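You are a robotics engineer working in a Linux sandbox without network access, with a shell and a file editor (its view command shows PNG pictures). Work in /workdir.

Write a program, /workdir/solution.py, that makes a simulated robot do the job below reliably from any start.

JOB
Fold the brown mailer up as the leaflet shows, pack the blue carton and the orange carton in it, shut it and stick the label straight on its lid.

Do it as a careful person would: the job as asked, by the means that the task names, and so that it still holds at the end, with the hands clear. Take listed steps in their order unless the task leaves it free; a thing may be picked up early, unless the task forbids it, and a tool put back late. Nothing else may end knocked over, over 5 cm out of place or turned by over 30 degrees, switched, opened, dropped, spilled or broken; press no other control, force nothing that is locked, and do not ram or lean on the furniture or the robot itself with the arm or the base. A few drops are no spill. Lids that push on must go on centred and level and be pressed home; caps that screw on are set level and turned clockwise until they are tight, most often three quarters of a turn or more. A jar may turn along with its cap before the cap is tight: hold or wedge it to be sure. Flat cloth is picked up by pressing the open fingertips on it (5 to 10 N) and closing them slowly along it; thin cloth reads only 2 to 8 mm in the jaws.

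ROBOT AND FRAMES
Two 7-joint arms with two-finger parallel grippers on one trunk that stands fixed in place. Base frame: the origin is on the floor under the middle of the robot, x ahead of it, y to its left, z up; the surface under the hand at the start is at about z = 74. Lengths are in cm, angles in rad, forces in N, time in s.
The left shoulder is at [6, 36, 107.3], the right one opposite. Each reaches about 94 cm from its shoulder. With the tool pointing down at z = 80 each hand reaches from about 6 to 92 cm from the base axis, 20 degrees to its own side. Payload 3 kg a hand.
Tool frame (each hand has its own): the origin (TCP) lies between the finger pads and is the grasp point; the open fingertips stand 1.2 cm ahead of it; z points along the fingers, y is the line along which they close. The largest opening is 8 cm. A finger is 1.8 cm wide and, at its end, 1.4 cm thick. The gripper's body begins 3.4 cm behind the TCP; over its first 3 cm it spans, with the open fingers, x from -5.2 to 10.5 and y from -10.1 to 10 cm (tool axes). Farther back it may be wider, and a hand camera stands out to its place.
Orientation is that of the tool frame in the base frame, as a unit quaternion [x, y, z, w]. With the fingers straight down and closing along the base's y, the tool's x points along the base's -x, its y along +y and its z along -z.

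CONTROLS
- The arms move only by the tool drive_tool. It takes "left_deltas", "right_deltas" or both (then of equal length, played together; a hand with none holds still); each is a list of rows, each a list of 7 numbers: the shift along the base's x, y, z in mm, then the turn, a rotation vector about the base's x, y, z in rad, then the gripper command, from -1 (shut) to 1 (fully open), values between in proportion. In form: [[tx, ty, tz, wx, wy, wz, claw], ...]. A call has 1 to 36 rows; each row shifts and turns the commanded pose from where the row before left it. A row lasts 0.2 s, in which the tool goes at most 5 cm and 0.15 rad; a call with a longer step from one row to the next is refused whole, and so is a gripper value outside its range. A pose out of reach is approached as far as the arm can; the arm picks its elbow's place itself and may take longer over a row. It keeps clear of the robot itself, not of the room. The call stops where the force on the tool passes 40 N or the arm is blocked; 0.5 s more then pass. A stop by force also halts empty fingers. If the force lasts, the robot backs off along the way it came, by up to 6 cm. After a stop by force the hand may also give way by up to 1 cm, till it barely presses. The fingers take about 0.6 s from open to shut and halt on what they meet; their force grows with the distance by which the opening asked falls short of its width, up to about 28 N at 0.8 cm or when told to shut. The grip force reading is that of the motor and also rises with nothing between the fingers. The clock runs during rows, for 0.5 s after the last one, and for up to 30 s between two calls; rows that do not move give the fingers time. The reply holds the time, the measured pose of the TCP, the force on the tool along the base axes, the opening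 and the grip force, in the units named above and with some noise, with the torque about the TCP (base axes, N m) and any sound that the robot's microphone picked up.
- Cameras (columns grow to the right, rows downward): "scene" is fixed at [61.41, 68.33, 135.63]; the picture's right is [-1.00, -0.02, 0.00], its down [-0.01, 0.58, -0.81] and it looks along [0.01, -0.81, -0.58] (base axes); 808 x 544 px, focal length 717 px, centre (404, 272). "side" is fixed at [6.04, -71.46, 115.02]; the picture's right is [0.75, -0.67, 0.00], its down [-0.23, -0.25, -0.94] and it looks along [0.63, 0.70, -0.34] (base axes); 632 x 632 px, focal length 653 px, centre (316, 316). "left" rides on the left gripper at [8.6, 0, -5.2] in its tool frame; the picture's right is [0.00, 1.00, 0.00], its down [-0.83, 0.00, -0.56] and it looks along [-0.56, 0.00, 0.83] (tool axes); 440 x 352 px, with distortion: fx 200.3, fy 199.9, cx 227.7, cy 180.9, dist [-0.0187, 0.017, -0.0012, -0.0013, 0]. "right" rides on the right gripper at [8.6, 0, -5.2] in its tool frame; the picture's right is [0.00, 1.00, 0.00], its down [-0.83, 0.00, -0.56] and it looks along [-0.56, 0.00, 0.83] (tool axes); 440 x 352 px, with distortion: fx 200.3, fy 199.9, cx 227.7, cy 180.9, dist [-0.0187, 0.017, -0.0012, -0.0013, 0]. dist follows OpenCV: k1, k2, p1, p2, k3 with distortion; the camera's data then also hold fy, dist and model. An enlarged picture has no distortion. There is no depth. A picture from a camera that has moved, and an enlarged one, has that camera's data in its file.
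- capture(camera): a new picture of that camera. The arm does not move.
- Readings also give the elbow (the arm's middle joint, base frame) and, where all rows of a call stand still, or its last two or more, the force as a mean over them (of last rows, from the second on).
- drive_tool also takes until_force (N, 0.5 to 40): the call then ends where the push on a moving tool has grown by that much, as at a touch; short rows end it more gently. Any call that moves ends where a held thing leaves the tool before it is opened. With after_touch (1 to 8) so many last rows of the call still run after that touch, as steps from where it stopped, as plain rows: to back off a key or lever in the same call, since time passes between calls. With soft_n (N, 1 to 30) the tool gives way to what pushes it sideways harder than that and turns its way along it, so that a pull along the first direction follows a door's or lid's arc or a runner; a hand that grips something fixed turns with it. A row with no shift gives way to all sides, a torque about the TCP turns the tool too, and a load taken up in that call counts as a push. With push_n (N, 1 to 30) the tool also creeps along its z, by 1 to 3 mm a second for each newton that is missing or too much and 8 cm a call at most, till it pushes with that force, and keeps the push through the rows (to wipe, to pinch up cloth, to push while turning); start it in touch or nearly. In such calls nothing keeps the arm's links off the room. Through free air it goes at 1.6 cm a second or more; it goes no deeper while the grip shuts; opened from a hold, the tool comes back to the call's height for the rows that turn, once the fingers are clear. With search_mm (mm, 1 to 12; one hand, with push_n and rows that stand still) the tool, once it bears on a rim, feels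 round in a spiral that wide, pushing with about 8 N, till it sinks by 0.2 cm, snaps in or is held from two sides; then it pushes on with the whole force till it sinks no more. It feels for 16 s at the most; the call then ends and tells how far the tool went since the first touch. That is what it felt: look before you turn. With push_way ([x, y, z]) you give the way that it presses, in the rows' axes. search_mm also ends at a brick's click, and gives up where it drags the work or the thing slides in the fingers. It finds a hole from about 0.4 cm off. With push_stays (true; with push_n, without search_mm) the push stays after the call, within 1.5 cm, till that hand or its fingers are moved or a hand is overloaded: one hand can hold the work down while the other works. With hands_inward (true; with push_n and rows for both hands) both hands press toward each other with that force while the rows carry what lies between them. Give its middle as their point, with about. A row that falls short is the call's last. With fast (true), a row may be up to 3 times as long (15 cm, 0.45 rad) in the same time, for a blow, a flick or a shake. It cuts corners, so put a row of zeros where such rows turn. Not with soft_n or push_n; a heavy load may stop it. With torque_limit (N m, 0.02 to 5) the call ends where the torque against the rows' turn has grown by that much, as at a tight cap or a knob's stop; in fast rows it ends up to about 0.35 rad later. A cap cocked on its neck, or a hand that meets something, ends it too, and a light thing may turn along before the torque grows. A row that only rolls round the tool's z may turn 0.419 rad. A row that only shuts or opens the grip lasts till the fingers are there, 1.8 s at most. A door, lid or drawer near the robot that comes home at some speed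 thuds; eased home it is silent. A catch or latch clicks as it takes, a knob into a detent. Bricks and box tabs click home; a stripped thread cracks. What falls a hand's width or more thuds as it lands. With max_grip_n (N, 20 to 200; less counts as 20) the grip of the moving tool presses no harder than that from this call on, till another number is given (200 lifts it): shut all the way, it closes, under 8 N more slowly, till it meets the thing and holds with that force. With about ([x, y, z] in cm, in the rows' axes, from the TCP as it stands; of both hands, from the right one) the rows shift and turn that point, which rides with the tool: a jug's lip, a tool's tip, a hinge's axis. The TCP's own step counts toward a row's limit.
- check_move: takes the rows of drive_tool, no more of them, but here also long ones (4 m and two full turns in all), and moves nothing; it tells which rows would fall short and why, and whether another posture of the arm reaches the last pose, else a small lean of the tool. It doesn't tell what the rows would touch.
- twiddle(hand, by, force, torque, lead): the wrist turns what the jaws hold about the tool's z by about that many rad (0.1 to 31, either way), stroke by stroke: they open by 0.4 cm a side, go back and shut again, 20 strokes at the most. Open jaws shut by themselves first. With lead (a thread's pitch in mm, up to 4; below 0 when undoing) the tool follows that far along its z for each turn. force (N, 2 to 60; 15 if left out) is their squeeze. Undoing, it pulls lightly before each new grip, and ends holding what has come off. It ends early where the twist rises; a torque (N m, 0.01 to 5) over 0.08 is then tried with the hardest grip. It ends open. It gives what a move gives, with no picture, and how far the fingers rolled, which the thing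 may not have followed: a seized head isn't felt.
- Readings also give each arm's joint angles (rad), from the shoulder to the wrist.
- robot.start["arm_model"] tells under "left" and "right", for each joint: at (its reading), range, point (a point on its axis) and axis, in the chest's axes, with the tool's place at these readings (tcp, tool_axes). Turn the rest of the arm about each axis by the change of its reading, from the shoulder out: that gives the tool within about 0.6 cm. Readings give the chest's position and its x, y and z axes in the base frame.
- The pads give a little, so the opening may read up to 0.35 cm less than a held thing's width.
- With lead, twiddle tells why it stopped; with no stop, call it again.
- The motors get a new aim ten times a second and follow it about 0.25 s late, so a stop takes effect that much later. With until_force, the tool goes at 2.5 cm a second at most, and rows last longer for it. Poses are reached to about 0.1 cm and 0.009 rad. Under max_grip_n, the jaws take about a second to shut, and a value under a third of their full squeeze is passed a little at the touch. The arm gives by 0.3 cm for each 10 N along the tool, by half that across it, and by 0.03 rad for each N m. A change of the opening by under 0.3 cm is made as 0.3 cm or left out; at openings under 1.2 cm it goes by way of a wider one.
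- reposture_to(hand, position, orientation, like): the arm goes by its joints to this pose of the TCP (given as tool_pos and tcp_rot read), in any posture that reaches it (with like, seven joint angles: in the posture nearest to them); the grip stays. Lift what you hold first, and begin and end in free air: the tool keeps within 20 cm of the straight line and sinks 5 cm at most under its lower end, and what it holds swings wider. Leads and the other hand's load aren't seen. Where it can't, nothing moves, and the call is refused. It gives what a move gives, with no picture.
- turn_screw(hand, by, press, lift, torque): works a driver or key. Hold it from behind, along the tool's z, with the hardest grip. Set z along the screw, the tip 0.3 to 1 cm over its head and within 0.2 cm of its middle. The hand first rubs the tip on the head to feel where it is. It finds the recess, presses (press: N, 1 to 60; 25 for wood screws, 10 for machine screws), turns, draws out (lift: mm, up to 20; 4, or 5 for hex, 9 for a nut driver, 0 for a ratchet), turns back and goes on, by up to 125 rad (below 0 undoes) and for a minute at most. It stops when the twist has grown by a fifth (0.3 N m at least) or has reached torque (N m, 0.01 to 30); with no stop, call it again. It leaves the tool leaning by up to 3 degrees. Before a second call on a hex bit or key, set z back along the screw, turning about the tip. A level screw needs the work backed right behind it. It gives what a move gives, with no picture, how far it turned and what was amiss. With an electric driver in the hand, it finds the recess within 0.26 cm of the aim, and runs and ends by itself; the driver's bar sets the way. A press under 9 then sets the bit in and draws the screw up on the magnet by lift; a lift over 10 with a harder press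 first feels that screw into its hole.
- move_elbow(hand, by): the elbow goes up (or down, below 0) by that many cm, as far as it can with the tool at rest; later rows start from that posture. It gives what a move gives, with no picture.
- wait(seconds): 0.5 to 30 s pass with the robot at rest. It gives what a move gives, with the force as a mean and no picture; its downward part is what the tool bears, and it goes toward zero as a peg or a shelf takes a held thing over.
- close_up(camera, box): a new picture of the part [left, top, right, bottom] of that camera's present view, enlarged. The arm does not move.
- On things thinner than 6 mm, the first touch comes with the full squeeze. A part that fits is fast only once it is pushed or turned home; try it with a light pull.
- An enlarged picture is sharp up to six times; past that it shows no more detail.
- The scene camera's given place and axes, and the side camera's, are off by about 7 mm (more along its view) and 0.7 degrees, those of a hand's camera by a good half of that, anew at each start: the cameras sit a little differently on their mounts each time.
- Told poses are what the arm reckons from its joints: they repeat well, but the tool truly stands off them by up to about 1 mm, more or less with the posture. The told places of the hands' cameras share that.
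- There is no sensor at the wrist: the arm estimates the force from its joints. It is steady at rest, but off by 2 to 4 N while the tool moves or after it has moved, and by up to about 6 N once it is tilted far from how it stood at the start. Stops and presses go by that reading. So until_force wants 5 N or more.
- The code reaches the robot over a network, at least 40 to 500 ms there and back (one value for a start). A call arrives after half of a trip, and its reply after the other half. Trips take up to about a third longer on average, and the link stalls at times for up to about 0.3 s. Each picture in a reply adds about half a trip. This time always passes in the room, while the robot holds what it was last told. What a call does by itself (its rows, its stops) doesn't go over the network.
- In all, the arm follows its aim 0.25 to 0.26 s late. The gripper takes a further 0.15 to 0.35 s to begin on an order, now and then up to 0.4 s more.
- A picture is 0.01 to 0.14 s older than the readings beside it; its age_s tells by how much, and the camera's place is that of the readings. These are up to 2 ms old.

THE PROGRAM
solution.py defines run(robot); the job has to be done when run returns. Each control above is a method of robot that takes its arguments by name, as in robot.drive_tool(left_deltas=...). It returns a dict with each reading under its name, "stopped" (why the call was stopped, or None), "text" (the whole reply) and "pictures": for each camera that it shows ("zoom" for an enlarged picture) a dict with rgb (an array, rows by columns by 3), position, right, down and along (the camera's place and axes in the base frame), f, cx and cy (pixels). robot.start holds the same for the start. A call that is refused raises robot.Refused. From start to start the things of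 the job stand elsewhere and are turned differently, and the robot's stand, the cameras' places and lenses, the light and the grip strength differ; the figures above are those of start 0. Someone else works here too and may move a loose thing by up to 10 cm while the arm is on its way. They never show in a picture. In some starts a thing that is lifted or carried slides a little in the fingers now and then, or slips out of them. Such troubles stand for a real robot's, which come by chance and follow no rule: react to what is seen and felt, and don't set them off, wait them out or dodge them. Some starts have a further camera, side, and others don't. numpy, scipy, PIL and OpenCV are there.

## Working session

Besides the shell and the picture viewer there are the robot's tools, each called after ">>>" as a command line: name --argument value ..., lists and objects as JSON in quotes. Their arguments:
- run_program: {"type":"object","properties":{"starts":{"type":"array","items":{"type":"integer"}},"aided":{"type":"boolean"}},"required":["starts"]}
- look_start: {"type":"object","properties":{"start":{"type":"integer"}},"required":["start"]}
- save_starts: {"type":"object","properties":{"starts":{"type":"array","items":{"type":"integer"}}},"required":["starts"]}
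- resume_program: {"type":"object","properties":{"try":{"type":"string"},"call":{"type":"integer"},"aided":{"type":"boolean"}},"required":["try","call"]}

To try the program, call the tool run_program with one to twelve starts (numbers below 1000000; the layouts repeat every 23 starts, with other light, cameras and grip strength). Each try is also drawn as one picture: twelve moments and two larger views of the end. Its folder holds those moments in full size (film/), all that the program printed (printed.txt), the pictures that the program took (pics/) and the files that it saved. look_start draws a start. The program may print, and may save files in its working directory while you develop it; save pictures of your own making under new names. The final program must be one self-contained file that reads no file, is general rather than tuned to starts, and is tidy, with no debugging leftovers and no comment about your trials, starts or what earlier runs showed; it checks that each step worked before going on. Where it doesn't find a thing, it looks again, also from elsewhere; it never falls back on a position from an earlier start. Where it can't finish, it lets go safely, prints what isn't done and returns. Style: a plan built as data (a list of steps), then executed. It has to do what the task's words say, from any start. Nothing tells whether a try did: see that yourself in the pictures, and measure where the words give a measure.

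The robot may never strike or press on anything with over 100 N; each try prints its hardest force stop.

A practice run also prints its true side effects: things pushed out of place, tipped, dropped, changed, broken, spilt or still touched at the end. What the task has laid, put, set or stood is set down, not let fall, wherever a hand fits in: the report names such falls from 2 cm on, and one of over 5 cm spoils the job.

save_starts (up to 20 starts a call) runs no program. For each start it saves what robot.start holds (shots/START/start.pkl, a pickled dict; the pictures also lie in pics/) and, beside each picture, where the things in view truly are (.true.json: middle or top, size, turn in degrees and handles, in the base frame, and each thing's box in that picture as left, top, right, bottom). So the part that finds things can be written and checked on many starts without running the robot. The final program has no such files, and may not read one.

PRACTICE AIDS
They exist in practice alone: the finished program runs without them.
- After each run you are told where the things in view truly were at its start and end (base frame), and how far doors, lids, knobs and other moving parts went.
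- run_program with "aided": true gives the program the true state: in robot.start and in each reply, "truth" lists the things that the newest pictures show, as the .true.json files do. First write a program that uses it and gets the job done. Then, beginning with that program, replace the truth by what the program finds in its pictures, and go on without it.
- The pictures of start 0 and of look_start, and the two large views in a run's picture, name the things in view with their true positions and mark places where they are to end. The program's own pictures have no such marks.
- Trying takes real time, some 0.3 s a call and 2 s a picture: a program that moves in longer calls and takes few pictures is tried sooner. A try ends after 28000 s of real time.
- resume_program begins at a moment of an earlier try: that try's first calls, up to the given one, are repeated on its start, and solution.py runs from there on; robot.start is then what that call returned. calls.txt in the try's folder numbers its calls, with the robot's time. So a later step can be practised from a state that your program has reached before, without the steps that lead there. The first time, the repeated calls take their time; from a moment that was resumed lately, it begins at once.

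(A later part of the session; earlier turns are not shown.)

```bash
cd /workdir; cat lib.py ex.py ch.py
```

```text
import numpy as np, time, pickle, math
from scipy.spatial.transform import Rotation as Ro, Slerp
np.set_printoptions(precision=2, suppress=True, linewidth=200)
A=lambda *v: np.array(v,float)
def unit(v): v=np.asarray(v,float); return v/np.linalg.norm(v)
def frame(z,y):
    z=unit(z); y=np.asarray(y,float); y=unit(y-z*(y@z)); return Ro.from_matrix(np.column_stack([np.cross(y,z),y,z]))
def framex(z,x):
    z=unit(z); x=np.asarray(x,float); x=unit(x-z*(x@z)); return Ro.from_matrix(np.column_stack([x,np.cross(z,x),z]))
DOWN=Ro.from_quat([0,1,0,0])
rad=np.radians
def Rz(d): return Ro.from_rotvec([0,0,rad(d)])
def Rx(d): return Ro.from_rotvec([rad(d),0,0])
def Ry(d): return Ro.from_rotvec([0,rad(d),0])
def pack(yaw,lx=0,ly=0):
    """hand turned by yaw, its wrist leaning toward base (lx,ly) by that many degrees"""
    return Ro.from_rotvec(rad(A(-ly,lx,0)))*Rz(yaw)*DOWN
def unpack(h,R,c=None):
    up=-R.apply([0,0,1]); t=math.degrees(math.atan2(math.hypot(up[0],up[1]),up[2])); l=up[:2]/max(1e-12,math.hypot(up[0],up[1]))*t
    x=-(Ro.from_rotvec(rad(A(l[1],-l[0],0)))*R).apply([1,0,0]); c=(-65 if h=='left' else 65) if c is None else c
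    return A((math.degrees(math.atan2(x[1],x[0]))-c+180)%360+c-180,*l)
class Bot:
    strict=True
    def __init__(s,robot):
        s.r=robot; s.last=robot.start; s.truth={}; s.note(robot.start)
        s.cmd={h:s.pose(h) for h in('left','right')}
        s.g={h:s.last[h+'_grip_width'] for h in('left','right')}
        s.yaw={h:(math.degrees(s.last[h+'_joint angles'][6])-30)*(1 if h=='left' else -1) for h in s.g}
        s.n=0; s.cams=dict(robot.start['pictures'])
    def note(s,r):
        if 'left_tool_pos' in r: s.last=r
        for l in r.get('text','').split('\n'):
            if any(w in l for w in('sound','click','thud','heard','crack')): print('   SOUND',l,[k for k in r if not k.startswith(('left','right','chest'))])
        for t in r.get('truth',[]) or []: s.truth[t['name'].replace('brown mailer ','')]=dict(t,t=s.last['t'])
        return r
    def pose(s,h): return np.array(s.last[h+'_tool_pos']),Ro.from_quat(s.last[h+'_tcp_rot'])
    def F(s,h): return np.array(s.last.get(h+'_mean force',s.last[h+'_ft_force']))
    def sync(s,h): s.cmd[h]=s.pose(h)
    def go(s,left=None,right=None,v=20,w=.7,hold=0,quiet=False,**kw):
        ways={h:(x if isinstance(x,list) else [x]) for h,x in(('left',left),('right',right)) if x is not None}
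        m=max(len(x) for x in ways.values())
        for h in ways:
            p,R=s.cmd[h]; g=s.g[h]; L=[(p,R,g)]
            for e in ways[h]:
                e=tuple(e)+(None,)*(3-len(e))
                p=p if e[0] is None else np.array(e[0],float); R=R if e[1] is None else e[1]; g=g if e[2] is None else e[2]
                L.append((p,R,g))
            ways[h]=L+[L[-1]]*(m+1-len(L))
        path={h:[ways[h][0]] for h in ways}
        for i in range(m):
            seg={h:(ways[h][i],ways[h][i+1],unpack(h,ways[h][i][1],s.yaw[h]),unpack(h,ways[h][i+1][1],s.yaw[h] if (ways[h][i+1][1]*ways[h][i][1].inv()).magnitude()<.8 else None)) for h in ways}
            for h in seg: s.yaw[h]=seg[h][3][0]
            n=max(max(1,math.ceil(max(np.linalg.norm(b[0]-a[0])/(v*.2),rad(max(np.linalg.norm(tb-ta),np.degrees((b[1]*a[1].inv()).magnitude())))/(w*.2))-1e-6)) for a,b,ta,tb in seg.values())
            for h,(a,b,ta,tb) in seg.items():
                for k in range(1,n+1): path[h].append((a[0]+(b[0]-a[0])*k/n,pack(*(ta+(tb-ta)*k/n)),b[2]))
        for h in path: path[h]+=[path[h][-1]]*hold
        N=len(path[h])-1
        i=-36
        while i+36<N:
            i+=36; rows={}
            for h in path:
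                P=path[h][i:i+37]
                rows[h+'_deltas']=[[*map(float,(b[0]-a[0])*10),*map(float,(b[1]*a[1].inv()).as_rotvec()),float(np.clip(b[2]/4-1,-1,1))] for a,b in zip(P,P[1:])]
                s.cmd[h]=P[-1][:2]; s.g[h]=P[-1][2]
            r=s.note(s.r.drive_tool(**rows,**kw)); s.n+=1
            short=[l for l in r['text'].split('\n') if 'out of reach' in l]
            if r['stopped'] and 'left the tool' in r['stopped']:
                k=int(r['stopped'].split('row ')[1].split()[0]); i+=max(0,k-2); print('   (left the tool)')
                for h in ways: s.sync(h); path[h][i]=s.cmd[h]+(path[h][i][2],)
                i-=36; continue
            if r['stopped'] or short:
                if short or not quiet: print('  STOP',r['t'],r['stopped'],short)
                for h in ways: s.sync(h)
                if short or (not quiet and s.strict):
                    s.rep('abort'); print(s.last['left_joint angles'],s.last['right_joint angles']); s.cap('side'); s.cap('scene'); raise SystemExit
                break
        return r
    def one(s,h,way,**kw): return s.go(**{h:way},**kw)
    def wait(s,t=.5): s.n+=1; return s.note(s.r.wait(seconds=t))
    def cap(s,c): s.n+=1; return s.note(s.r.capture(camera=c))['pictures'][c]
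    def zoom(s,c,box): s.n+=1; return s.note(s.r.close_up(camera=c,box=[int(x) for x in box]))['pictures']['zoom']
    def zoom_at(s,c,P,half):
        if c not in s.cams: s.cams[c]=s.cap(c)
        cam=s.cams[c]
        d=np.array(P)-cam['position']; z=d@cam['along']
        u=cam['cx']+cam['f']*(d@cam['right'])/z; v=cam['cy']+cam['f']*(d@cam['down'])/z; k=cam['f']*half/z
        H,W=cam['rgb'].shape[:2]; ky=k*H/W
        return s.zoom(c,[max(0,u-k),max(0,v-ky),min(W,u+k),min(H,v+ky)])
    def st(s,tag='',hands=('left','right')):
        print(f"#{s.n} t={s.last['t']} {tag}",*[f"{h[0].upper()} p{s.pose(h)[0]} e{s.pose(h)[0]-s.cmd[h][0]} F{s.F(h)} w{s.last[h+'_grip_width']}" for h in hands])
    def tr(s,tag=''):
        m=s.truth.get('brown mailer',{})
        ab=lambda n:''.join(w[0] for w in n.split())
        print('    T',tag,m.get('centre'),m.get('yaw'),m.get('tilt'),' '.join(f"{ab(n)}={t['now']:.0f}{'' if t['t']==s.last['t'] else '?'}" for n,t in sorted(s.truth.items()) if 'now' in t))
class Box:
    def __init__(s,c,yaw): s.c=A(c[0],c[1],74.0); s.yaw=yaw; s.R=Rz(yaw)
    def P(s,*p): return s.c+s.R.apply(np.array(p[0] if len(p)==1 else p,float))
    def V(s,*p): return s.R.apply(np.array(p[0] if len(p)==1 else p,float))
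def truebox(b):
    m=b.truth['brown mailer']; return Box(m['centre'],m['yaw'])
def at(P,R,tool): return np.array(P)-R.apply(np.array(tool,float))
def chk(b,**ways):
    kw={}
    for h,way in ways.items():
        p,R=b.cmd[h]; rows=[]
        for e in way:
            q,Q=e[:2]; rows.append([*map(float,(np.array(q)-p)*10),*map(float,(Q*R.inv()).as_rotvec()),1]); p,R=np.array(q),Q
        kw[h+'_deltas']=rows
    b.n+=1
    return b.r.check_move(**kw)['text']
def pincer(a,d,r,phimax=27):
    """fold plane (u inward, z up); returns TCP(u,z), lean, opening"""
    s,c=math.sin(rad(a)),math.cos(rad(a))
    n=A(-s,-c)
    K=A(-r*c,.15+r*s)+.15*n
    T=A(d,.3)
    for i in range(6):
        rel=K-T; D=np.linalg.norm(rel)
        phi=min(rad(phimax),math.atan2(rel[1],-rel[0])-math.asin(min(1,1.8/D)))
        eh=A(math.sin(phi),math.cos(phi)); ew=A(-math.cos(phi),math.sin(phi))
        T=A(d,.3+1.35*max(0,math.sin(phi)))
    W=max((.15-(T+h*eh-A(0,.15))@n)/(ew@n) for h in(0,1.8)) if ew@n>.3 else (K-T)@ew
    return T+ew*W/2+eh*1.2,np.degrees(phi),W
class Ex(Bot):
    """experiment helper: poses in the mailer frame"""
    def fix(s): s.B=truebox(s); return s.B
    def W(s,q): return (None if q[0] is None else s.B.P(q[0]),None if q[1] is None else s.B.R*q[1],q[2])
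    def m(s,L=None,R=None,**kw):
        cv=lambda x: None if x is None else [s.W(q) for q in (x if isinstance(x,list) else [x])]
        return s.go(left=cv(L),right=cv(R),**kw)
    def here(s,h):
        p,R=s.cmd[h]; return s.B.R.inv().apply(p-s.B.c),s.B.R.inv()*R,s.g[h]
    def loc(s,h): return s.B.R.inv().apply(s.pose(h)[0]-s.B.c)
    def Fm(s,h): return s.B.R.inv().apply(s.F(h)).round(1)
    def a(s,n):
        for k,t in s.truth.items():
            if 'now' in t and ''.join(w[0] for w in k.split())==n: return t['now']
    def rep(s,tag,names=None):
        m=s.truth['brown mailer']; d=s.B.R.inv().apply(A(*m['centre'])-s.B.c)
        ab=lambda n:''.join(w[0] for w in n.split())
        an=' '.join(f"{ab(n)}={t['now']:.0f}{'' if t['t']==s.last['t'] else '?'}" for n,t in sorted(s.truth.items()) if 'now' in t and (abs(t['now'])>1.5 if names is None else ab(n) in names.split()))
        print(f"#{s.n} {tag} | {an} | L{s.Fm('left')} R{s.Fm('right')} d={d[0]:.2f},{d[1]:.2f},{(m['yaw']-s.B.yaw+180)%360-180:.1f} tilt={m.get('tilt')}{'' if m['t']==s.last['t'] else '?'}")
    def see(s,c='side',P=(0,0,4),half=16): return s.zoom_at(c,s.B.P(*P),half)
    def press(s,h,n=15,way=(0,0,-1),rows=6):
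        r=s.note(s.r.drive_tool(**{h+'_deltas':[[0,0,0,0,0,0,s.g[h]/4-1]]*rows},push_n=n,push_way=list(way),push_stays=True)); s.n+=1; s.sync(h); return r
    def off(s,h,*d):
        s.m(**{h[0].upper():shift(s.here(h),*(d or (0,0,2.5)))},v=10,hold=1); s.sync(h)
    def land(s,h,H,n=16,frm=.6):
        k=h[0].upper(); s.m(**{k:shift(H,0,0,frm)},v=8); r=s.m(**{k:shift(H,0,0,-.6)},v=1,until_force=6,quiet=True); z=s.loc(h)[2]-H[0][2]
        r=s.press(h,n,rows=5); print(f'   land dz={z:.2f}',s.Fm(h),r['stopped']); return r
    def up(s,h,z): p,R,W=s.here(h); return A(p[0],p[1],z),R,W
    def post(s,h,q):
        p,R,W=s.W(q); k=1 if h=='right' else -1; az=math.atan2(p[1]+36*k,p[0]-6); yaw=unpack(h,R)[0]
        like=[k*az,.2,0,1.95,0,1.0,k*(az-rad(yaw))]; t=s.last['t']
        r=s.note(s.r.reposture_to(hand=h,position=list(map(float,p)),orientation=list(map(float,R.as_quat())),like=like)); s.n+=1; s.sync(h); s.yaw[h]=yaw
        print(f"   post {r['t']-t:.1f}s",A(*like),A(*r[h+'_joint angles']),r[h+'_elbow'],r['stopped'])
# ---- choreography in the mailer frame, written for the right hand (side=+1); pose=(tcp,rot,opening)
X,Y,Z=np.eye(3)
def att(yaw=0,out=0,back=0): return Rz(90)*pack(yaw,back,-out)
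def put(P,R,W,tool=(0,0,0)): return A(*P)-R.apply(A(*tool)),R,W
FLIP=np.diag([-1.,1,1])
def mir(q,side=-1):
    if side>0: return q
    return FLIP@q[0],Ro.from_matrix(FLIP@q[1].as_matrix()@np.diag([1.,-1,1])),q[2]
def shift(q,*d): return q[0]+A(*d),q[1],q[2]
def tipverts(W,fingers): return np.array([(x*k,s*(W/2+y),z) for s in fingers for k in(1,-1) for y in(0,1.35) for x,z in((.9,-.6),(.9,1.2))])
def touch(P,n,R,W,fingers=(1,-1),soft=.25):
    """fingertip(s) touch the plane through P with normal n (toward the hand) at about P"""
    V=R.apply(tipverts(W,fingers)); d=V@n; w=np.exp(-(d-d.min())/soft); c=w@V/w.sum()
    return A(*P)-c+n*(c@n-d.min()),R,W
def cs(a): return math.cos(rad(a)),math.sin(rad(a))
ip=np.interp
def hold(x,y,R,W=8,press=.55,fingers=(1,-1)): return touch((x,y,.3-press),Z,R,W,fingers)
def front(a):
    c,s=cs(a); e=A(0,-c,s); n=A(0,-s,-c); lean=ip(a,[0,40,110],[25,25,35]); R=att(0,0,-lean)
    if a<90-lean: return put(A(3,-5.42,.15)+5.28*e+.15*n,R,0,(-.9,0,1.2-ip(a,[0,60],[2.2,1.5])))
    return touch(A(3,-5.42,.15)+ip(a,[65,110],[4.05,3.9])*e+.15*n,n,R,0)
def lean_on(P,n,R,W,V,soft=.25):
    V=R.apply(V); d=V@n; w=np.exp(-(d-d.min())/soft); c=w@V/w.sum()
    return A(*P)-c+n*(c@n-d.min()),R,W
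def pinch(x,a,W,lift=0):
    """grip on the front wall standing at a degrees"""
    c,s=cs(a); return A(x,-5.42-4*c,.15+4*s+lift),att(90,0,a-90),W
ROD=att(-90,68,0); RODV=np.array([(x,y,z) for x in(.9,-.9) for y in(1.35,-1.35) for z in(1.2,-.4)])
def rod(a):
    c,s=cs(a); n=A(0,s,-c); p,R,W=lean_on(A(0,5.42,.15)+11.9*A(0,c,s)+.15*n,n,ROD,0,RODV); p[0]=11.6-ip(a,[60,100],[0,.6]); return p,R,W
def turned(q,Q,about): return A(*about)+Q.apply(q[0]-A(*about)),Q*q[1],q[2]
TIP=np.array([(x,y,z) for x in(.9,-.9) for y in(1.35,-1.35) for z in(1.2,-.2)])
def earwall(f,rest): return ip(f,[0,25,75,105,150],[rest,90,88,rest+2,rest])
OUTER=1 if att(0).apply(Y)[0]>0 else -1
def tipof(k,W): return np.array([(x,k*(W/2+y),z) for x in(.9,-.9) for y in(0,1.35) for z in(1.2,-.4)])
def ear(f,t,rest):
    """a finger sweeps the ear (t=-1 front, +1 back) to f degrees"""
    cw,sw=cs(earwall(f,rest)); e=A(0,t*cw,sw); inw=A(0,-t*sw,cw); c,s=cs(f); d=c*X+s*inw; n=s*X-c*inw
    if t<0: R=att(0,17,-3); z=ip(f,[30,105,150],[1.7,2.6,2.2]); W=0; V=TIP
    else: R=att(ip(f,[0,25,55,85,145],[62,50,33,23,13]),ip(f,[0,25,55,100],[29,24,15,10]),-ip(f,[0,25,100,145],[13,19,16,18])); z=2.2; W=8; V=tipof(OUTER,W)
    p,R,W=lean_on(A(8.55,t*5.42,.15)+(z+.7)*e+3.6*d+.15*n,n,R,W,V,.6); p[2]=z-R.apply(V)[:,2].min()-.15
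    return p,R,W

INNER=-OUTER
def dirx(a): c,s=cs(a); return A(c,0,s)
def padof(k,W): return np.array([(x,k*(W/2+y),z) for x in(.9,-.9) for y in(0,.7) for z in(1.2,-.6)])
def flap(tau):
    """point of the second top crease when the inner wall points at tau degrees"""
    al=min(tau,90); return A(8.87,0,.15)+5.2*dirx(al)+.76*dirx((al+tau)/2)
def lift(tau,y=-.6):
    R=att(0,ip(tau,[0,65,110,180],[42,22,18,20]),0); n=dirx(tau-90); W=ip(tau,[30,90],[4.5,2.2])
    return lean_on(flap(tau)+ip(tau,[0,90,130,180],[3.7,3.8,3.6,3.1])*dirx(tau)+.15*n+y*Y,n,R,W,padof(OUTER,W),.3)
def roll(tau,y=-.4):
    R=att(0,ip(tau,[80,120,190,250],[22,14,12,0]),0); n=dirx(tau-90); W=3.; C=flap(tau)+ip(tau,[220,260],[3.7,3.05])*dirx(tau)+.15*n+y*Y
    for i in range(5):
        p,R,W=lean_on(C,n,R,W,tipof(INNER,W),.4)
        gap=(p+R.apply(padof(OUTER,W)))[:,0].min()-ip(tau,[185,220],[9.8,9.1]); W=max(W-gap,4.6 if tau<190 else 1.1)
    return lean_on(C,n,R,W,tipof(INNER,W),.4)
def grip(x,out,W,a=88): c,s=cs(a); return A(x,-5.42-4*c,.15+4*s),Rx(90-a)*att(90,out,0),W
# ---- wings, tuck, lid
LH=A(0,5.42,5.43)
def lidpt(l,x,r,d=0): c,s=cs(l); return LH+A(x,0,0)+r*A(0,-s,c)+d*A(0,-c,-s)
FRONT=1 if ROD.apply(Y)[1]<0 else -1
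def wing(w,W=7.):
    l=ip(w,[-5,10,70,100,130],[-5,5,2,-6,-10]); c,s=cs(w); fwd=lidpt(l,0,0,1)-LH; n=s*X-c*fwd
    return lean_on(lidpt(l,7.75+3.2*c,6.6,3.2*s)+.15*n,n,ROD,W,tipof(FRONT,W),.5)
def squeeze(W,l=-6): q=wing(140); P=lidpt(l,0,6.6,W/2-.15); return A(6.1,P[1],q[0][2]),ROD,W
def tuck(t,W=7.):
    l=ip(t,[-5,10],[-5,6]); c,s=cs(t+l); n=A(0,c,s); p,R,W=lean_on(lidpt(l,0,10.45)+3.1*A(0,-s,c)+.15*n,n,ROD,W,tipof(FRONT,W),.5); p[0]=6.2; return p,R,W
def straddle(l,t,lean,s=2.8,x=0):
    """back finger on the lid, front finger on the tuck"""
    R=att(90,0,lean); f=1 if R.apply(Y)[1]<0 else -1; c,sn=cs(t+l); n=A(0,c,sn); C=lidpt(l,x,10.45)+s*A(0,-sn,c)+.15*n; m=LH-lidpt(l,0,0,1); W=4.
    for i in range(30):
        p,R,W=lean_on(C,n,R,W,tipof(f,W),.3); gap=((p+R.apply(tipof(-f,W))-LH)@m).min()-.15; W=float(np.clip(W-gap,1,8))
    return lean_on(C,n,R,W,tipof(f,W),.3)
def strip(out=55,W=6.5): R=att(-90,out,0); return lean_on(A(8.75,-.6,5.5),Z,R,W,np.vstack([tipof(1,W),tipof(-1,W)]),.1)
def steer(l,t,r=5.,s=2.7,lean=None):
    """front fingertip on the tuck at s, back fingertip on the lid at r (or hovering, given lean)"""
    c,sn=cs(t+l); C=lidpt(l,0,10.45)+s*A(0,-sn,c)+.15*A(0,c,sn); D=lidpt(l,0,r,-.15)-C; W=np.linalg.norm(D)
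    if lean is None: lean=math.degrees(math.atan2(-D[2],D[1]))
    c,sn=cs(lean); return C+W/2*A(0,c,-sn)+1.2*A(0,sn,c),att(90,0,lean),W
def guide(l,t,s=2.7,x=2):
    """closed fingertips on the tuck's outer face"""
    c,sn=cs(t+l); return put(lidpt(l,x,10.45)+s*A(0,-sn,c)+.15*A(0,c,sn),att(0),0,(-.9,0,1.2))
def backstop(): R=att(180,6,20); return lean_on(A(1,5.55,2.6),Y,R,8,np.vstack([tipof(1,8),tipof(-1,8)]),.05)
def backstop(x=5,z=4,yaw=20):
    R=Rz(yaw)*ROD; return lean_on(A(x,5.57,z),Y,R,0,RODV,.1)
def lay(s,lam=38,x=3):
    """left hand with the label: s=0 far end touches the lid, s=1 laid down"""
    c,sn=cs(lam); a=A(x,3.75-7.7*sn,5.6+7.7*c); z=1.2*c+1.35*sn+.15; free=z/c; e=A(x,-3.95+free*(1-sn),5.6+z)
    return a+(e-a)*s,Rx(lam)*att(-90),0
def dab(y,x=3,z=0,yaw=20,out=45): R=Rz(yaw)*att(90,out,0); return lean_on(A(x,y,5.58+z),Z,R,0,RODV,.3)
```

```bash
cd /workdir; cat s1.py e22.py s2.py e25.py e26.py
```

```text
def s_front(b):
    b.fix(); H=mir(hold(1.5,1.5,att(180,0,26),press=0)); q=front(-12)
    b.m(L=[(shift(H,-6,0,14)[0],None,8),shift(H,-6,0,14),shift(H,0,0,3)],R=[shift(q,0,-6,14),shift(q,0,-6,14),shift(q,0,-4,0)],v=25,w=.74)
    b.land('left',H,20)
    b.m(R=[q]+[front(x) for x in np.linspace(0,140,15)],v=8); b.rep('front')
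    b.press('right',16,rows=36); b.rep('pressed')
    b.off('right',0,-1,3); b.m(R=shift(front(80),0,-3,6),v=12); b.off('left'); b.rep('free')
def s_back(b):
    b.fix(); g=mir(pinch(3,85,3)); r0=rod(26)
    b.m(L=[b.up('left',11),shift(g,0,0,7),shift(g,0,0,7),g],R=[(A(18,-12,14),None,0),(A(24,17,14),att(0),0),shift(r0,7,0,4),shift(r0,6,0,0)],v=20)
    b.m(L=(None,None,0),hold=1); g=g[:2]+(0,)
    b.m(L=[turned(g,Ry(-a),(-20,0,0)) for a in(6,12,17)],v=8,hold=2); b.rep('roll'); b.see(P=(3,8,4),half=22)
    b.m(R=r0,v=8)
    b.m(L=turned(g,Rx(13),(0,-5.42,-.2)),v=5,hold=1); b.m(L=(None,None,3),hold=2); b.rep('let go')
    H=hold(0,-.8,att(0,0,-8),press=0)
    b.m(L=[shift(b.up('left',10),0,-1.5,0),shift(H,0,0,9),shift(H,0,0,2.5)],v=15); b.rep('above'); b.see(P=(3,8,4),half=22)
    b.land('left',H,frm=2); b.rep('held')
    b.m(R=[rod(a) for a in np.linspace(26,92,9)],v=10,hold=10); b.rep('up'); b.see(P=(3,8,8),half=22)
    b.m(R=[rod(a) for a in np.linspace(92,42,6)],v=10); b.rep('rest')
    H=mir(hold(16.5,0,att(90,20,0),press=0))
    b.off('left'); b.m(L=[b.up('left',10),shift(H,0,0,8),shift(H,0,0,2)],v=15); b.land('left',H); b.rep('held')
    b.m(R=[rod(a) for a in np.linspace(42,141,12)],v=10); b.wait(8); b.rep('over'); b.see(P=(3,0,8),half=22)
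    b.m(R=[rod(a) for a in np.linspace(141,68,8)],v=12); b.m(R=shift(b.here('right'),8,0,3),hold=2); b.rep('rest')
def s_bear(b,side=1,look=lambda:0):
    h='right' if side>0 else 'left'; k=h[0].upper(); b.fix()
    M=lambda way,**kw: b.m(**{k:[mir(q,side) for q in way]},**kw)
    q=ear(0,1,78)
    M([(A(24,10,17),att(0,10,0),8),shift(q,5,0,9),shift(q,5,0,0)],v=22); M([shift(q,2.5,0,0),shift(q,0,.7,0)],v=8)
    M([ear(f,1,78) for f in np.linspace(0,150,12)],v=6); b.wait(5); look(); b.rep('over')
    q=ear(78,1,78); M([ear(f,1,78) for f in np.linspace(150,78,5)]+[shift(q,0,-.5,2),shift(q,1,-1.5,7)],v=12); b.rep('rest')
def s_fear(b,side=1,look=lambda:0,go=True):
    h='right' if side>0 else 'left'; k=h[0].upper(); b.fix()
    M=lambda way,**kw: b.m(**{k:[mir(q,side) for q in way]},**kw)
    q=ear(-25,-1,84)
    M([shift(q,0,-1,8),shift(q,0,-1,0),q] if go else [q],v=20)
    for f0,f1 in((-25,70),(70,85),(85,100),(100,145)): M([ear(f,-1,84) for f in np.linspace(f0,f1,2+(f1-f0)//12)],v=7); b.rep(f1)
    b.wait(5); look(); b.rep('over')
    q=ear(70,-1,84); M([ear(f,-1,84) for f in np.linspace(145,70,5)]+[shift(q,0,0,8)],v=12); b.rep('rest')
def s_upright(b,side=1):
    k='R' if side>0 else 'L'; q=(A(4.5,14.5,18.7),att(0),0); M=lambda way,**kw: b.m(**{k:[mir(q,side) for q in way]},**kw)
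    M([shift(q,12,0,5),shift(q,0,0,5),q],v=22); M([shift(q,0,-9.5,0)],v=8); M([shift(q,0,-2,0),shift(q,12,0,3)],v=10); b.rep('upright')
def s_side(b,side=1,look=lambda:0,upright=True):
    h,o=('right','left')[::side]; k,j=h[0].upper(),o[0].upper(); b.fix()
    M=lambda way=None,hw=None,**kw: b.m(**{k:way and [mir(q,side) for q in way],j:hw and [mir(q,-side) for q in hw]},**kw)
    piv=20 if upright else 9; rho=14
    T=lambda q,a: turned(q,Ry(-a),(-piv,0,0)); TH=lambda q,a: turned(q,Ry(a),(piv,0,0))
    g=grip(6,24,3); q=T(lift(0),rho)
    M(None,[shift(g,2,0,9),shift(g,0,0,5),g],v=20)
    M(hw=[(g[0],g[1],0)],hold=1); g=g[:2]+(0,); b.rep('pinched')
    if upright: s_upright(b,side)
    else: s_lidback(b,side); look()
    M([shift(q,4,0,6),shift(q,4,0,-.5)],v=20)
    M(hw=[TH(g,a) for a in np.linspace(0,rho,4)[1:]],v=8,hold=2); b.rep('rolled')
    M([shift(q,0,0,-.5),q],v=8)
    S=np.linspace(0,1,8)[1:]; M([T(lift(55*s),rho*(1-s)) for s in S],[TH(g,rho*(1-s)) for s in S],v=6); b.rep('flat')
    M([lift(t) for t in np.linspace(55,190,13)],v=7); b.wait(2); look(); b.rep('190')
    q=lift(100); M([lift(t) for t in np.linspace(190,100,6)]+[shift(q,2,0,3.5)],v=12); look(); b.rep('rest')
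    q=roll(80); M([shift(q,4,0,4),shift(q,4,0,-1.2),shift(q,-2,0,-.5)]+[roll(t) for t in np.linspace(115,150,4)],v=12); b.rep('150')
    for t0,t1 in((150,200),(200,240),(240,262)):
        M([roll(t) for t in np.linspace(t0,t1,7)],v=5); b.rep(t1); print('    ',b.last[h+'_grip_width'],b.last[h+'_grasp_force'])
    q=roll(270); M([(A(8.5,q[0][1],3.1),q[1],.7)],v=3,hold=2); b.rep('shut'); print(b.last[h+'_grasp_force'])
    r=b.press(h,28,rows=12); b.rep('pressed'); print(b.loc(h))
    b.off(h,0,0,.7); M([(b.here(h)[0]*A(side,1,1),q[1],7)],hold=3); M([(A(8.5,q[0][1],10),q[1],7)]); look(); b.rep('done')
def s_lidback(b,side=1,amax=38):
    k='R' if side>0 else 'L'; M=lambda way,**kw: b.m(**{k:[mir(q,side) for q in way]},**kw)
    def P(a): c,s=cs(a); return touch(A(9.3,5.42,5.43)+7.8*A(0,s,c)+.15*A(0,-c,s),A(0,-c,s),att(90,26,0),0)
    M([shift(P(-20),10,0,4),shift(P(-20),8,0,2),P(-20)],v=20); M([P(a) for a in np.linspace(-20,amax,6)],v=8); b.wait(2); b.rep('lid back')
    M([P(a) for a in np.linspace(amax,-15,4)]+[shift(P(-15),10,0,2)],v=14); b.rep('lid rest')
def run(robot):
    b=Ex(robot); b.cap('side'); b.fix(); b.g['right']=0; b.g['left']=roll(240)[2]; side=-1; h='left'
    M=lambda way,**kw: b.m(L=[mir(q,side) for q in way],**kw)
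    st=lambda t:(b.rep(t,'bw fw liw low lwt'),print('    ',b.loc(h),b.last[h+'_grip_width'],b.last[h+'_grasp_force']))
    M([(A(8.05,-.4,3.1),att(0,-2,0),2.3)],v=3,hold=1); st('245')
    M([(A(8.2,-.4,3.1),att(0,3,0),1.2),(A(8.4,-.4,3.1),att(0,7,0),.5)],v=1,w=.15,hold=1); st('rolled 7')
    M([(A(8.5,-.4,3.1),att(0,12,0),.3)],v=1,w=.15,hold=1); st('rolled 12')
    M([(A(8.5,-.4,3.1),att(0,0,0),.3)],v=1,w=.2,hold=1); st('back')
    M([(A(8.5,-.4,3.1),att(0,0,0),.7)],hold=2); st('light')
    r=b.press(h,28,rows=12); st('pressed')
    q=roll(270)
    b.off(h,0,0,.7); M([(b.here(h)[0]*A(side,1,1),q[1],7)],hold=3); M([(A(8.5,q[0][1],10),q[1],7)]); st('done')
def s_carry(b,h,c,yaw):
    q=b.here(h); k=h[0].upper(); b.m(**{k:shift(q,0,0,.3)},v=5); b.B=Box(c,yaw); b.m(**{k:[shift(q,0,0,.3),q]},v=10,w=.4); b.rep('carried')
def s_pack(b,name,x,push=None):
    t=b.truth[name]; c=A(*t['centre']); yaw=(t['yaw']+90+70)%180-70; R=Rz(yaw)*DOWN; up=A(0,0,1)
    g=A(c[0],c[1],76.0)
    b.go(right=[(g+20*up,R,7),(g+4*up,R,7)],v=25); b.go(right=(g,R,7),v=10); b.go(right=(g,R,3.9),hold=2); print(name,b.last['right_grip_width'],b.last['right_grasp_force'])
    q=(A(x,-.1,2.32),att(0),3.9); b.go(right=(g+22*up,R),v=20)
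    b.m(R=[shift(q,0,-3,22),shift(q,0,-.4,7)],v=22); b.m(R=q,v=8); b.m(R=(None,None,5.3),hold=2); b.m(R=shift(b.here('right'),0,0,2),v=10)
    if push is not None:
        b.m(R=[(A(x+4.3,-.1,4.3),att(0),0),(A(x+4.3,-.1,2.5),att(0),0),(A(push+3.65,-.1,2.5),att(0),0),(A(push+4.1,-.1,2.5),att(0),0)],v=8)
    b.m(R=[b.up('right',8),shift(b.up('right',22),0,-3,0)],v=20); b.cap('right'); print(name,b.B.R.inv().apply(A(*b.truth[name]['centre'])-b.B.c),b.truth[name]['yaw']-b.B.yaw); b.rep('packed')
def s_wing(b,side,look=lambda:0,with_tuck=False):
    h,o=('right','left')[::side]; k,j=h[0].upper(),o[0].upper(); b.fix()
    M=lambda way=None,hw=None,**kw: b.m(**{k:way and [mir(q,side) for q in way],j:hw and [mir(q,-side) for q in hw]},**kw)
    g=shift(grip(3,0,7),0,0,-.45); q=wing(-25)
    M([(A(26,6,22),att(0,20),7),shift(q,8,0,6),shift(q,4,0,0)],[(A(12,-10,20),att(90,0),7),shift(g,0,-2.5,6),shift(g,0,-2.5,0)],v=22)
    M(hw=[(g[0],g[1],1.5),(g[0],g[1],0)],v=5,hold=1); b.rep('pinched')
    M([q]+[wing(w) for w in np.linspace(0,135,10)],v=8); b.rep('135')
    M([squeeze(3.6),squeeze(1.9)],v=5,hold=8); look(); b.rep('squeezed')
    M([wing(130),wing(100),wing(70),shift(wing(70),3,0,0)],v=10); b.rep('wing')
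    if with_tuck:
        q=tuck(-25); M([shift(q,8,0,0),q]+[tuck(t) for t in np.linspace(0,92,8)],v=10,hold=20); look(); b.rep('tuck')
        M([tuck(70),tuck(40),shift(tuck(40),8,0,3)],v=12); b.rep('tuck rest')
    M(hw=[(g[0],g[1],1.5),shift(g,0,-2.9,0),shift(g,0,-2.9,4),shift(g,0,-9,6),(A(20,-12,18),att(45,10),7)],v=12); look(); b.rep('free')
def s_close(b,look=lambda:0):
    b.fix(); M=lambda way=None,hw=None,**kw: b.m(L=way and [shift(mir(q),1,0,0) for q in way],R=hw,**kw)
    rep=lambda t:(b.rep(t,'l tf llw rlw fw bw'),np.linalg.norm(b.F('left'))>22 and t!='down' and (look(),exit())); R=att(90,0,0); S=backstop(5.3,4.1,22)
    M([(A(8,-3,26),R,8),(A(0,4.3,23.5),R,8),(A(0,4.3,17.5),R,8)],[(A(24,10,18),S[1],0),shift(S,8,3,3),shift(S,1,2,0)],v=20); rep('over')
    M([(A(0,4.3,16.6),R,8),(A(0,3.5,14.6),R,8),(A(0,2.5,12.7),R,8)],v=4,hold=8); rep('pressed')
    M([(A(0,3.3,15),R,8),(A(0,4.3,22.5),R,8)],v=12); rep('rest')
    M([shift(steer(0,45,lean=20),0,.5,4.2)]+[steer(l,t,lean=20) for l,t in((0,45),(3,60),(7,72),(12,83))],v=7); rep('12')
    M([steer(l,85,lean=20) for l in(18,24,30,36,42)],[S],v=6); rep(42)
    for L in(((46,87),(50,90)),((54,97),(58,105)),((62,110),(65,109))): M([steer(*x) for x in L],v=4); rep(L[-1])
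    look(); M([steer(68,105),steer(72,101)],v=3); rep(72); look()
    M([(lidpt(l,0,5,-.15)+A(0,-4,1.2),R,8) for l in(72,72,76,80)],v=5); rep(80)
    M([(lidpt(l,0,5,-.15)+A(0,-4,1.2),R,8) for l in(85,89)],v=5); rep(89); look()
    M([shift(mir(b.up('left',12)),1,0,0)],[shift(S,1,2,0),shift(S,10,3,6)],v=8,hold=2); rep('off'); look()
    M([(A(0,-3.5,12),R,0),(A(0,-3.5,6.65),R,0)],v=5,hold=10); rep('down'); M([(A(0,-3.5,12),R,0),(A(12,-8,22),R,0)],v=15); rep('free'); look(); b.wait(10); rep('later')
def run(robot):
    b=Ex(robot); b.B=Box((57.6,2.9),-91); b.m(R=(A(30,0,22),att(0,20),0)); b.cap('side')
    Lb=b.B=Box((63.8,31.1),-115); lam=33; c,s=cs(lam); R=Rx(lam)*att(-90); n=A(0,c,s)
    def see(tag):
        b.zoom_at('side',Lb.P(0,-2,8.5),7); t=b.truth.get('label'); print(tag,t and (Lb.R.inv().apply(A(*t['centre'])-Lb.c),t['yaw'],t['tilt'],t['t']==b.last['t']),b.Fm('left'),b.last['left_grip_width'],b.last['left_grasp_force'],b.last['left_joint angles'])
    P=lambda y,z,W:(A(0,y,z)+W/2*n,R,W)
    b.m(L=[P(-8,20,2.8),P(-8,7.6,2.8)]); see('front')
    b.m(L=P(-3.9,7.6,2.8),v=5); see('at')
    b.m(L=P(-3.5,8.3,1.6),v=2,hold=2); see('half')
    b.m(L=P(-3.3,8.6,0),v=2,hold=3); see('shut')
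    b.m(L=P(-3.5,10,0),v=2); see('up')
    b.m(L=P(-4,12,0),v=2); see('up')
    b.m(L=P(-5,15,0),v=2); see('up')
    b.m(L=P(-6,18,0),v=2); b.zoom_at('side',Lb.P(0,-4,14),8); b.cap('left'); print(b.truth['label'])
def run(robot):
    b=Ex(robot); b.g['left']=b.g['right']=0; B=b.B=Box((57.6,2.9),-91)
    def see(tag):
        b.zoom_at('side',B.P(3,0,7),8); t=b.truth.get('label'); print(tag,t and (B.R.inv().apply(A(*t['centre'])-B.c),t['yaw']-B.yaw,t['tilt'],t['foot_top_z'],t['t']==b.last['t']),b.Fm('left'),b.Fm('right'),b.a('l'))
    b.m(L=[(A(-18,-4,21),att(-90),0),(A(0,-3,21),att(-90),0),shift(lay(0),0,0,6)]); print(b.last['left_joint angles'])
    b.m(L=shift(lay(0),0,0,1),v=8); see('over')
    b.m(L=lay(.15),v=3); see('.15'); b.m(L=lay(.6),v=3); see('.6'); b.m(L=lay(1),v=3); see('1')
    D=lambda y,z,x=3: dab(y,x,z,35,52)
    b.m(R=[shift(D(2.5,2),16,6,8),shift(D(2.5,2),6,3,2),D(2.5,1)],v=20); b.m(R=D(2.5,-.25),v=2,hold=3); see('pressed')
    b.m(L=shift(lay(1),0,.74*.7,.67*.7)[:2]+(1.4,),v=2,hold=3); see('open')
    q=b.here('left')
    for d in(1,2,3.5): b.m(L=shift(q,0,-d,0),v=2); see(f'back {d}')
    b.m(L=shift(q,0,-8,5),v=10); b.m(R=D(2.5,2),v=5); b.m(R=shift(D(2.5,2),8,3,4)); see('free'); print(b.last['left_joint angles'])
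```

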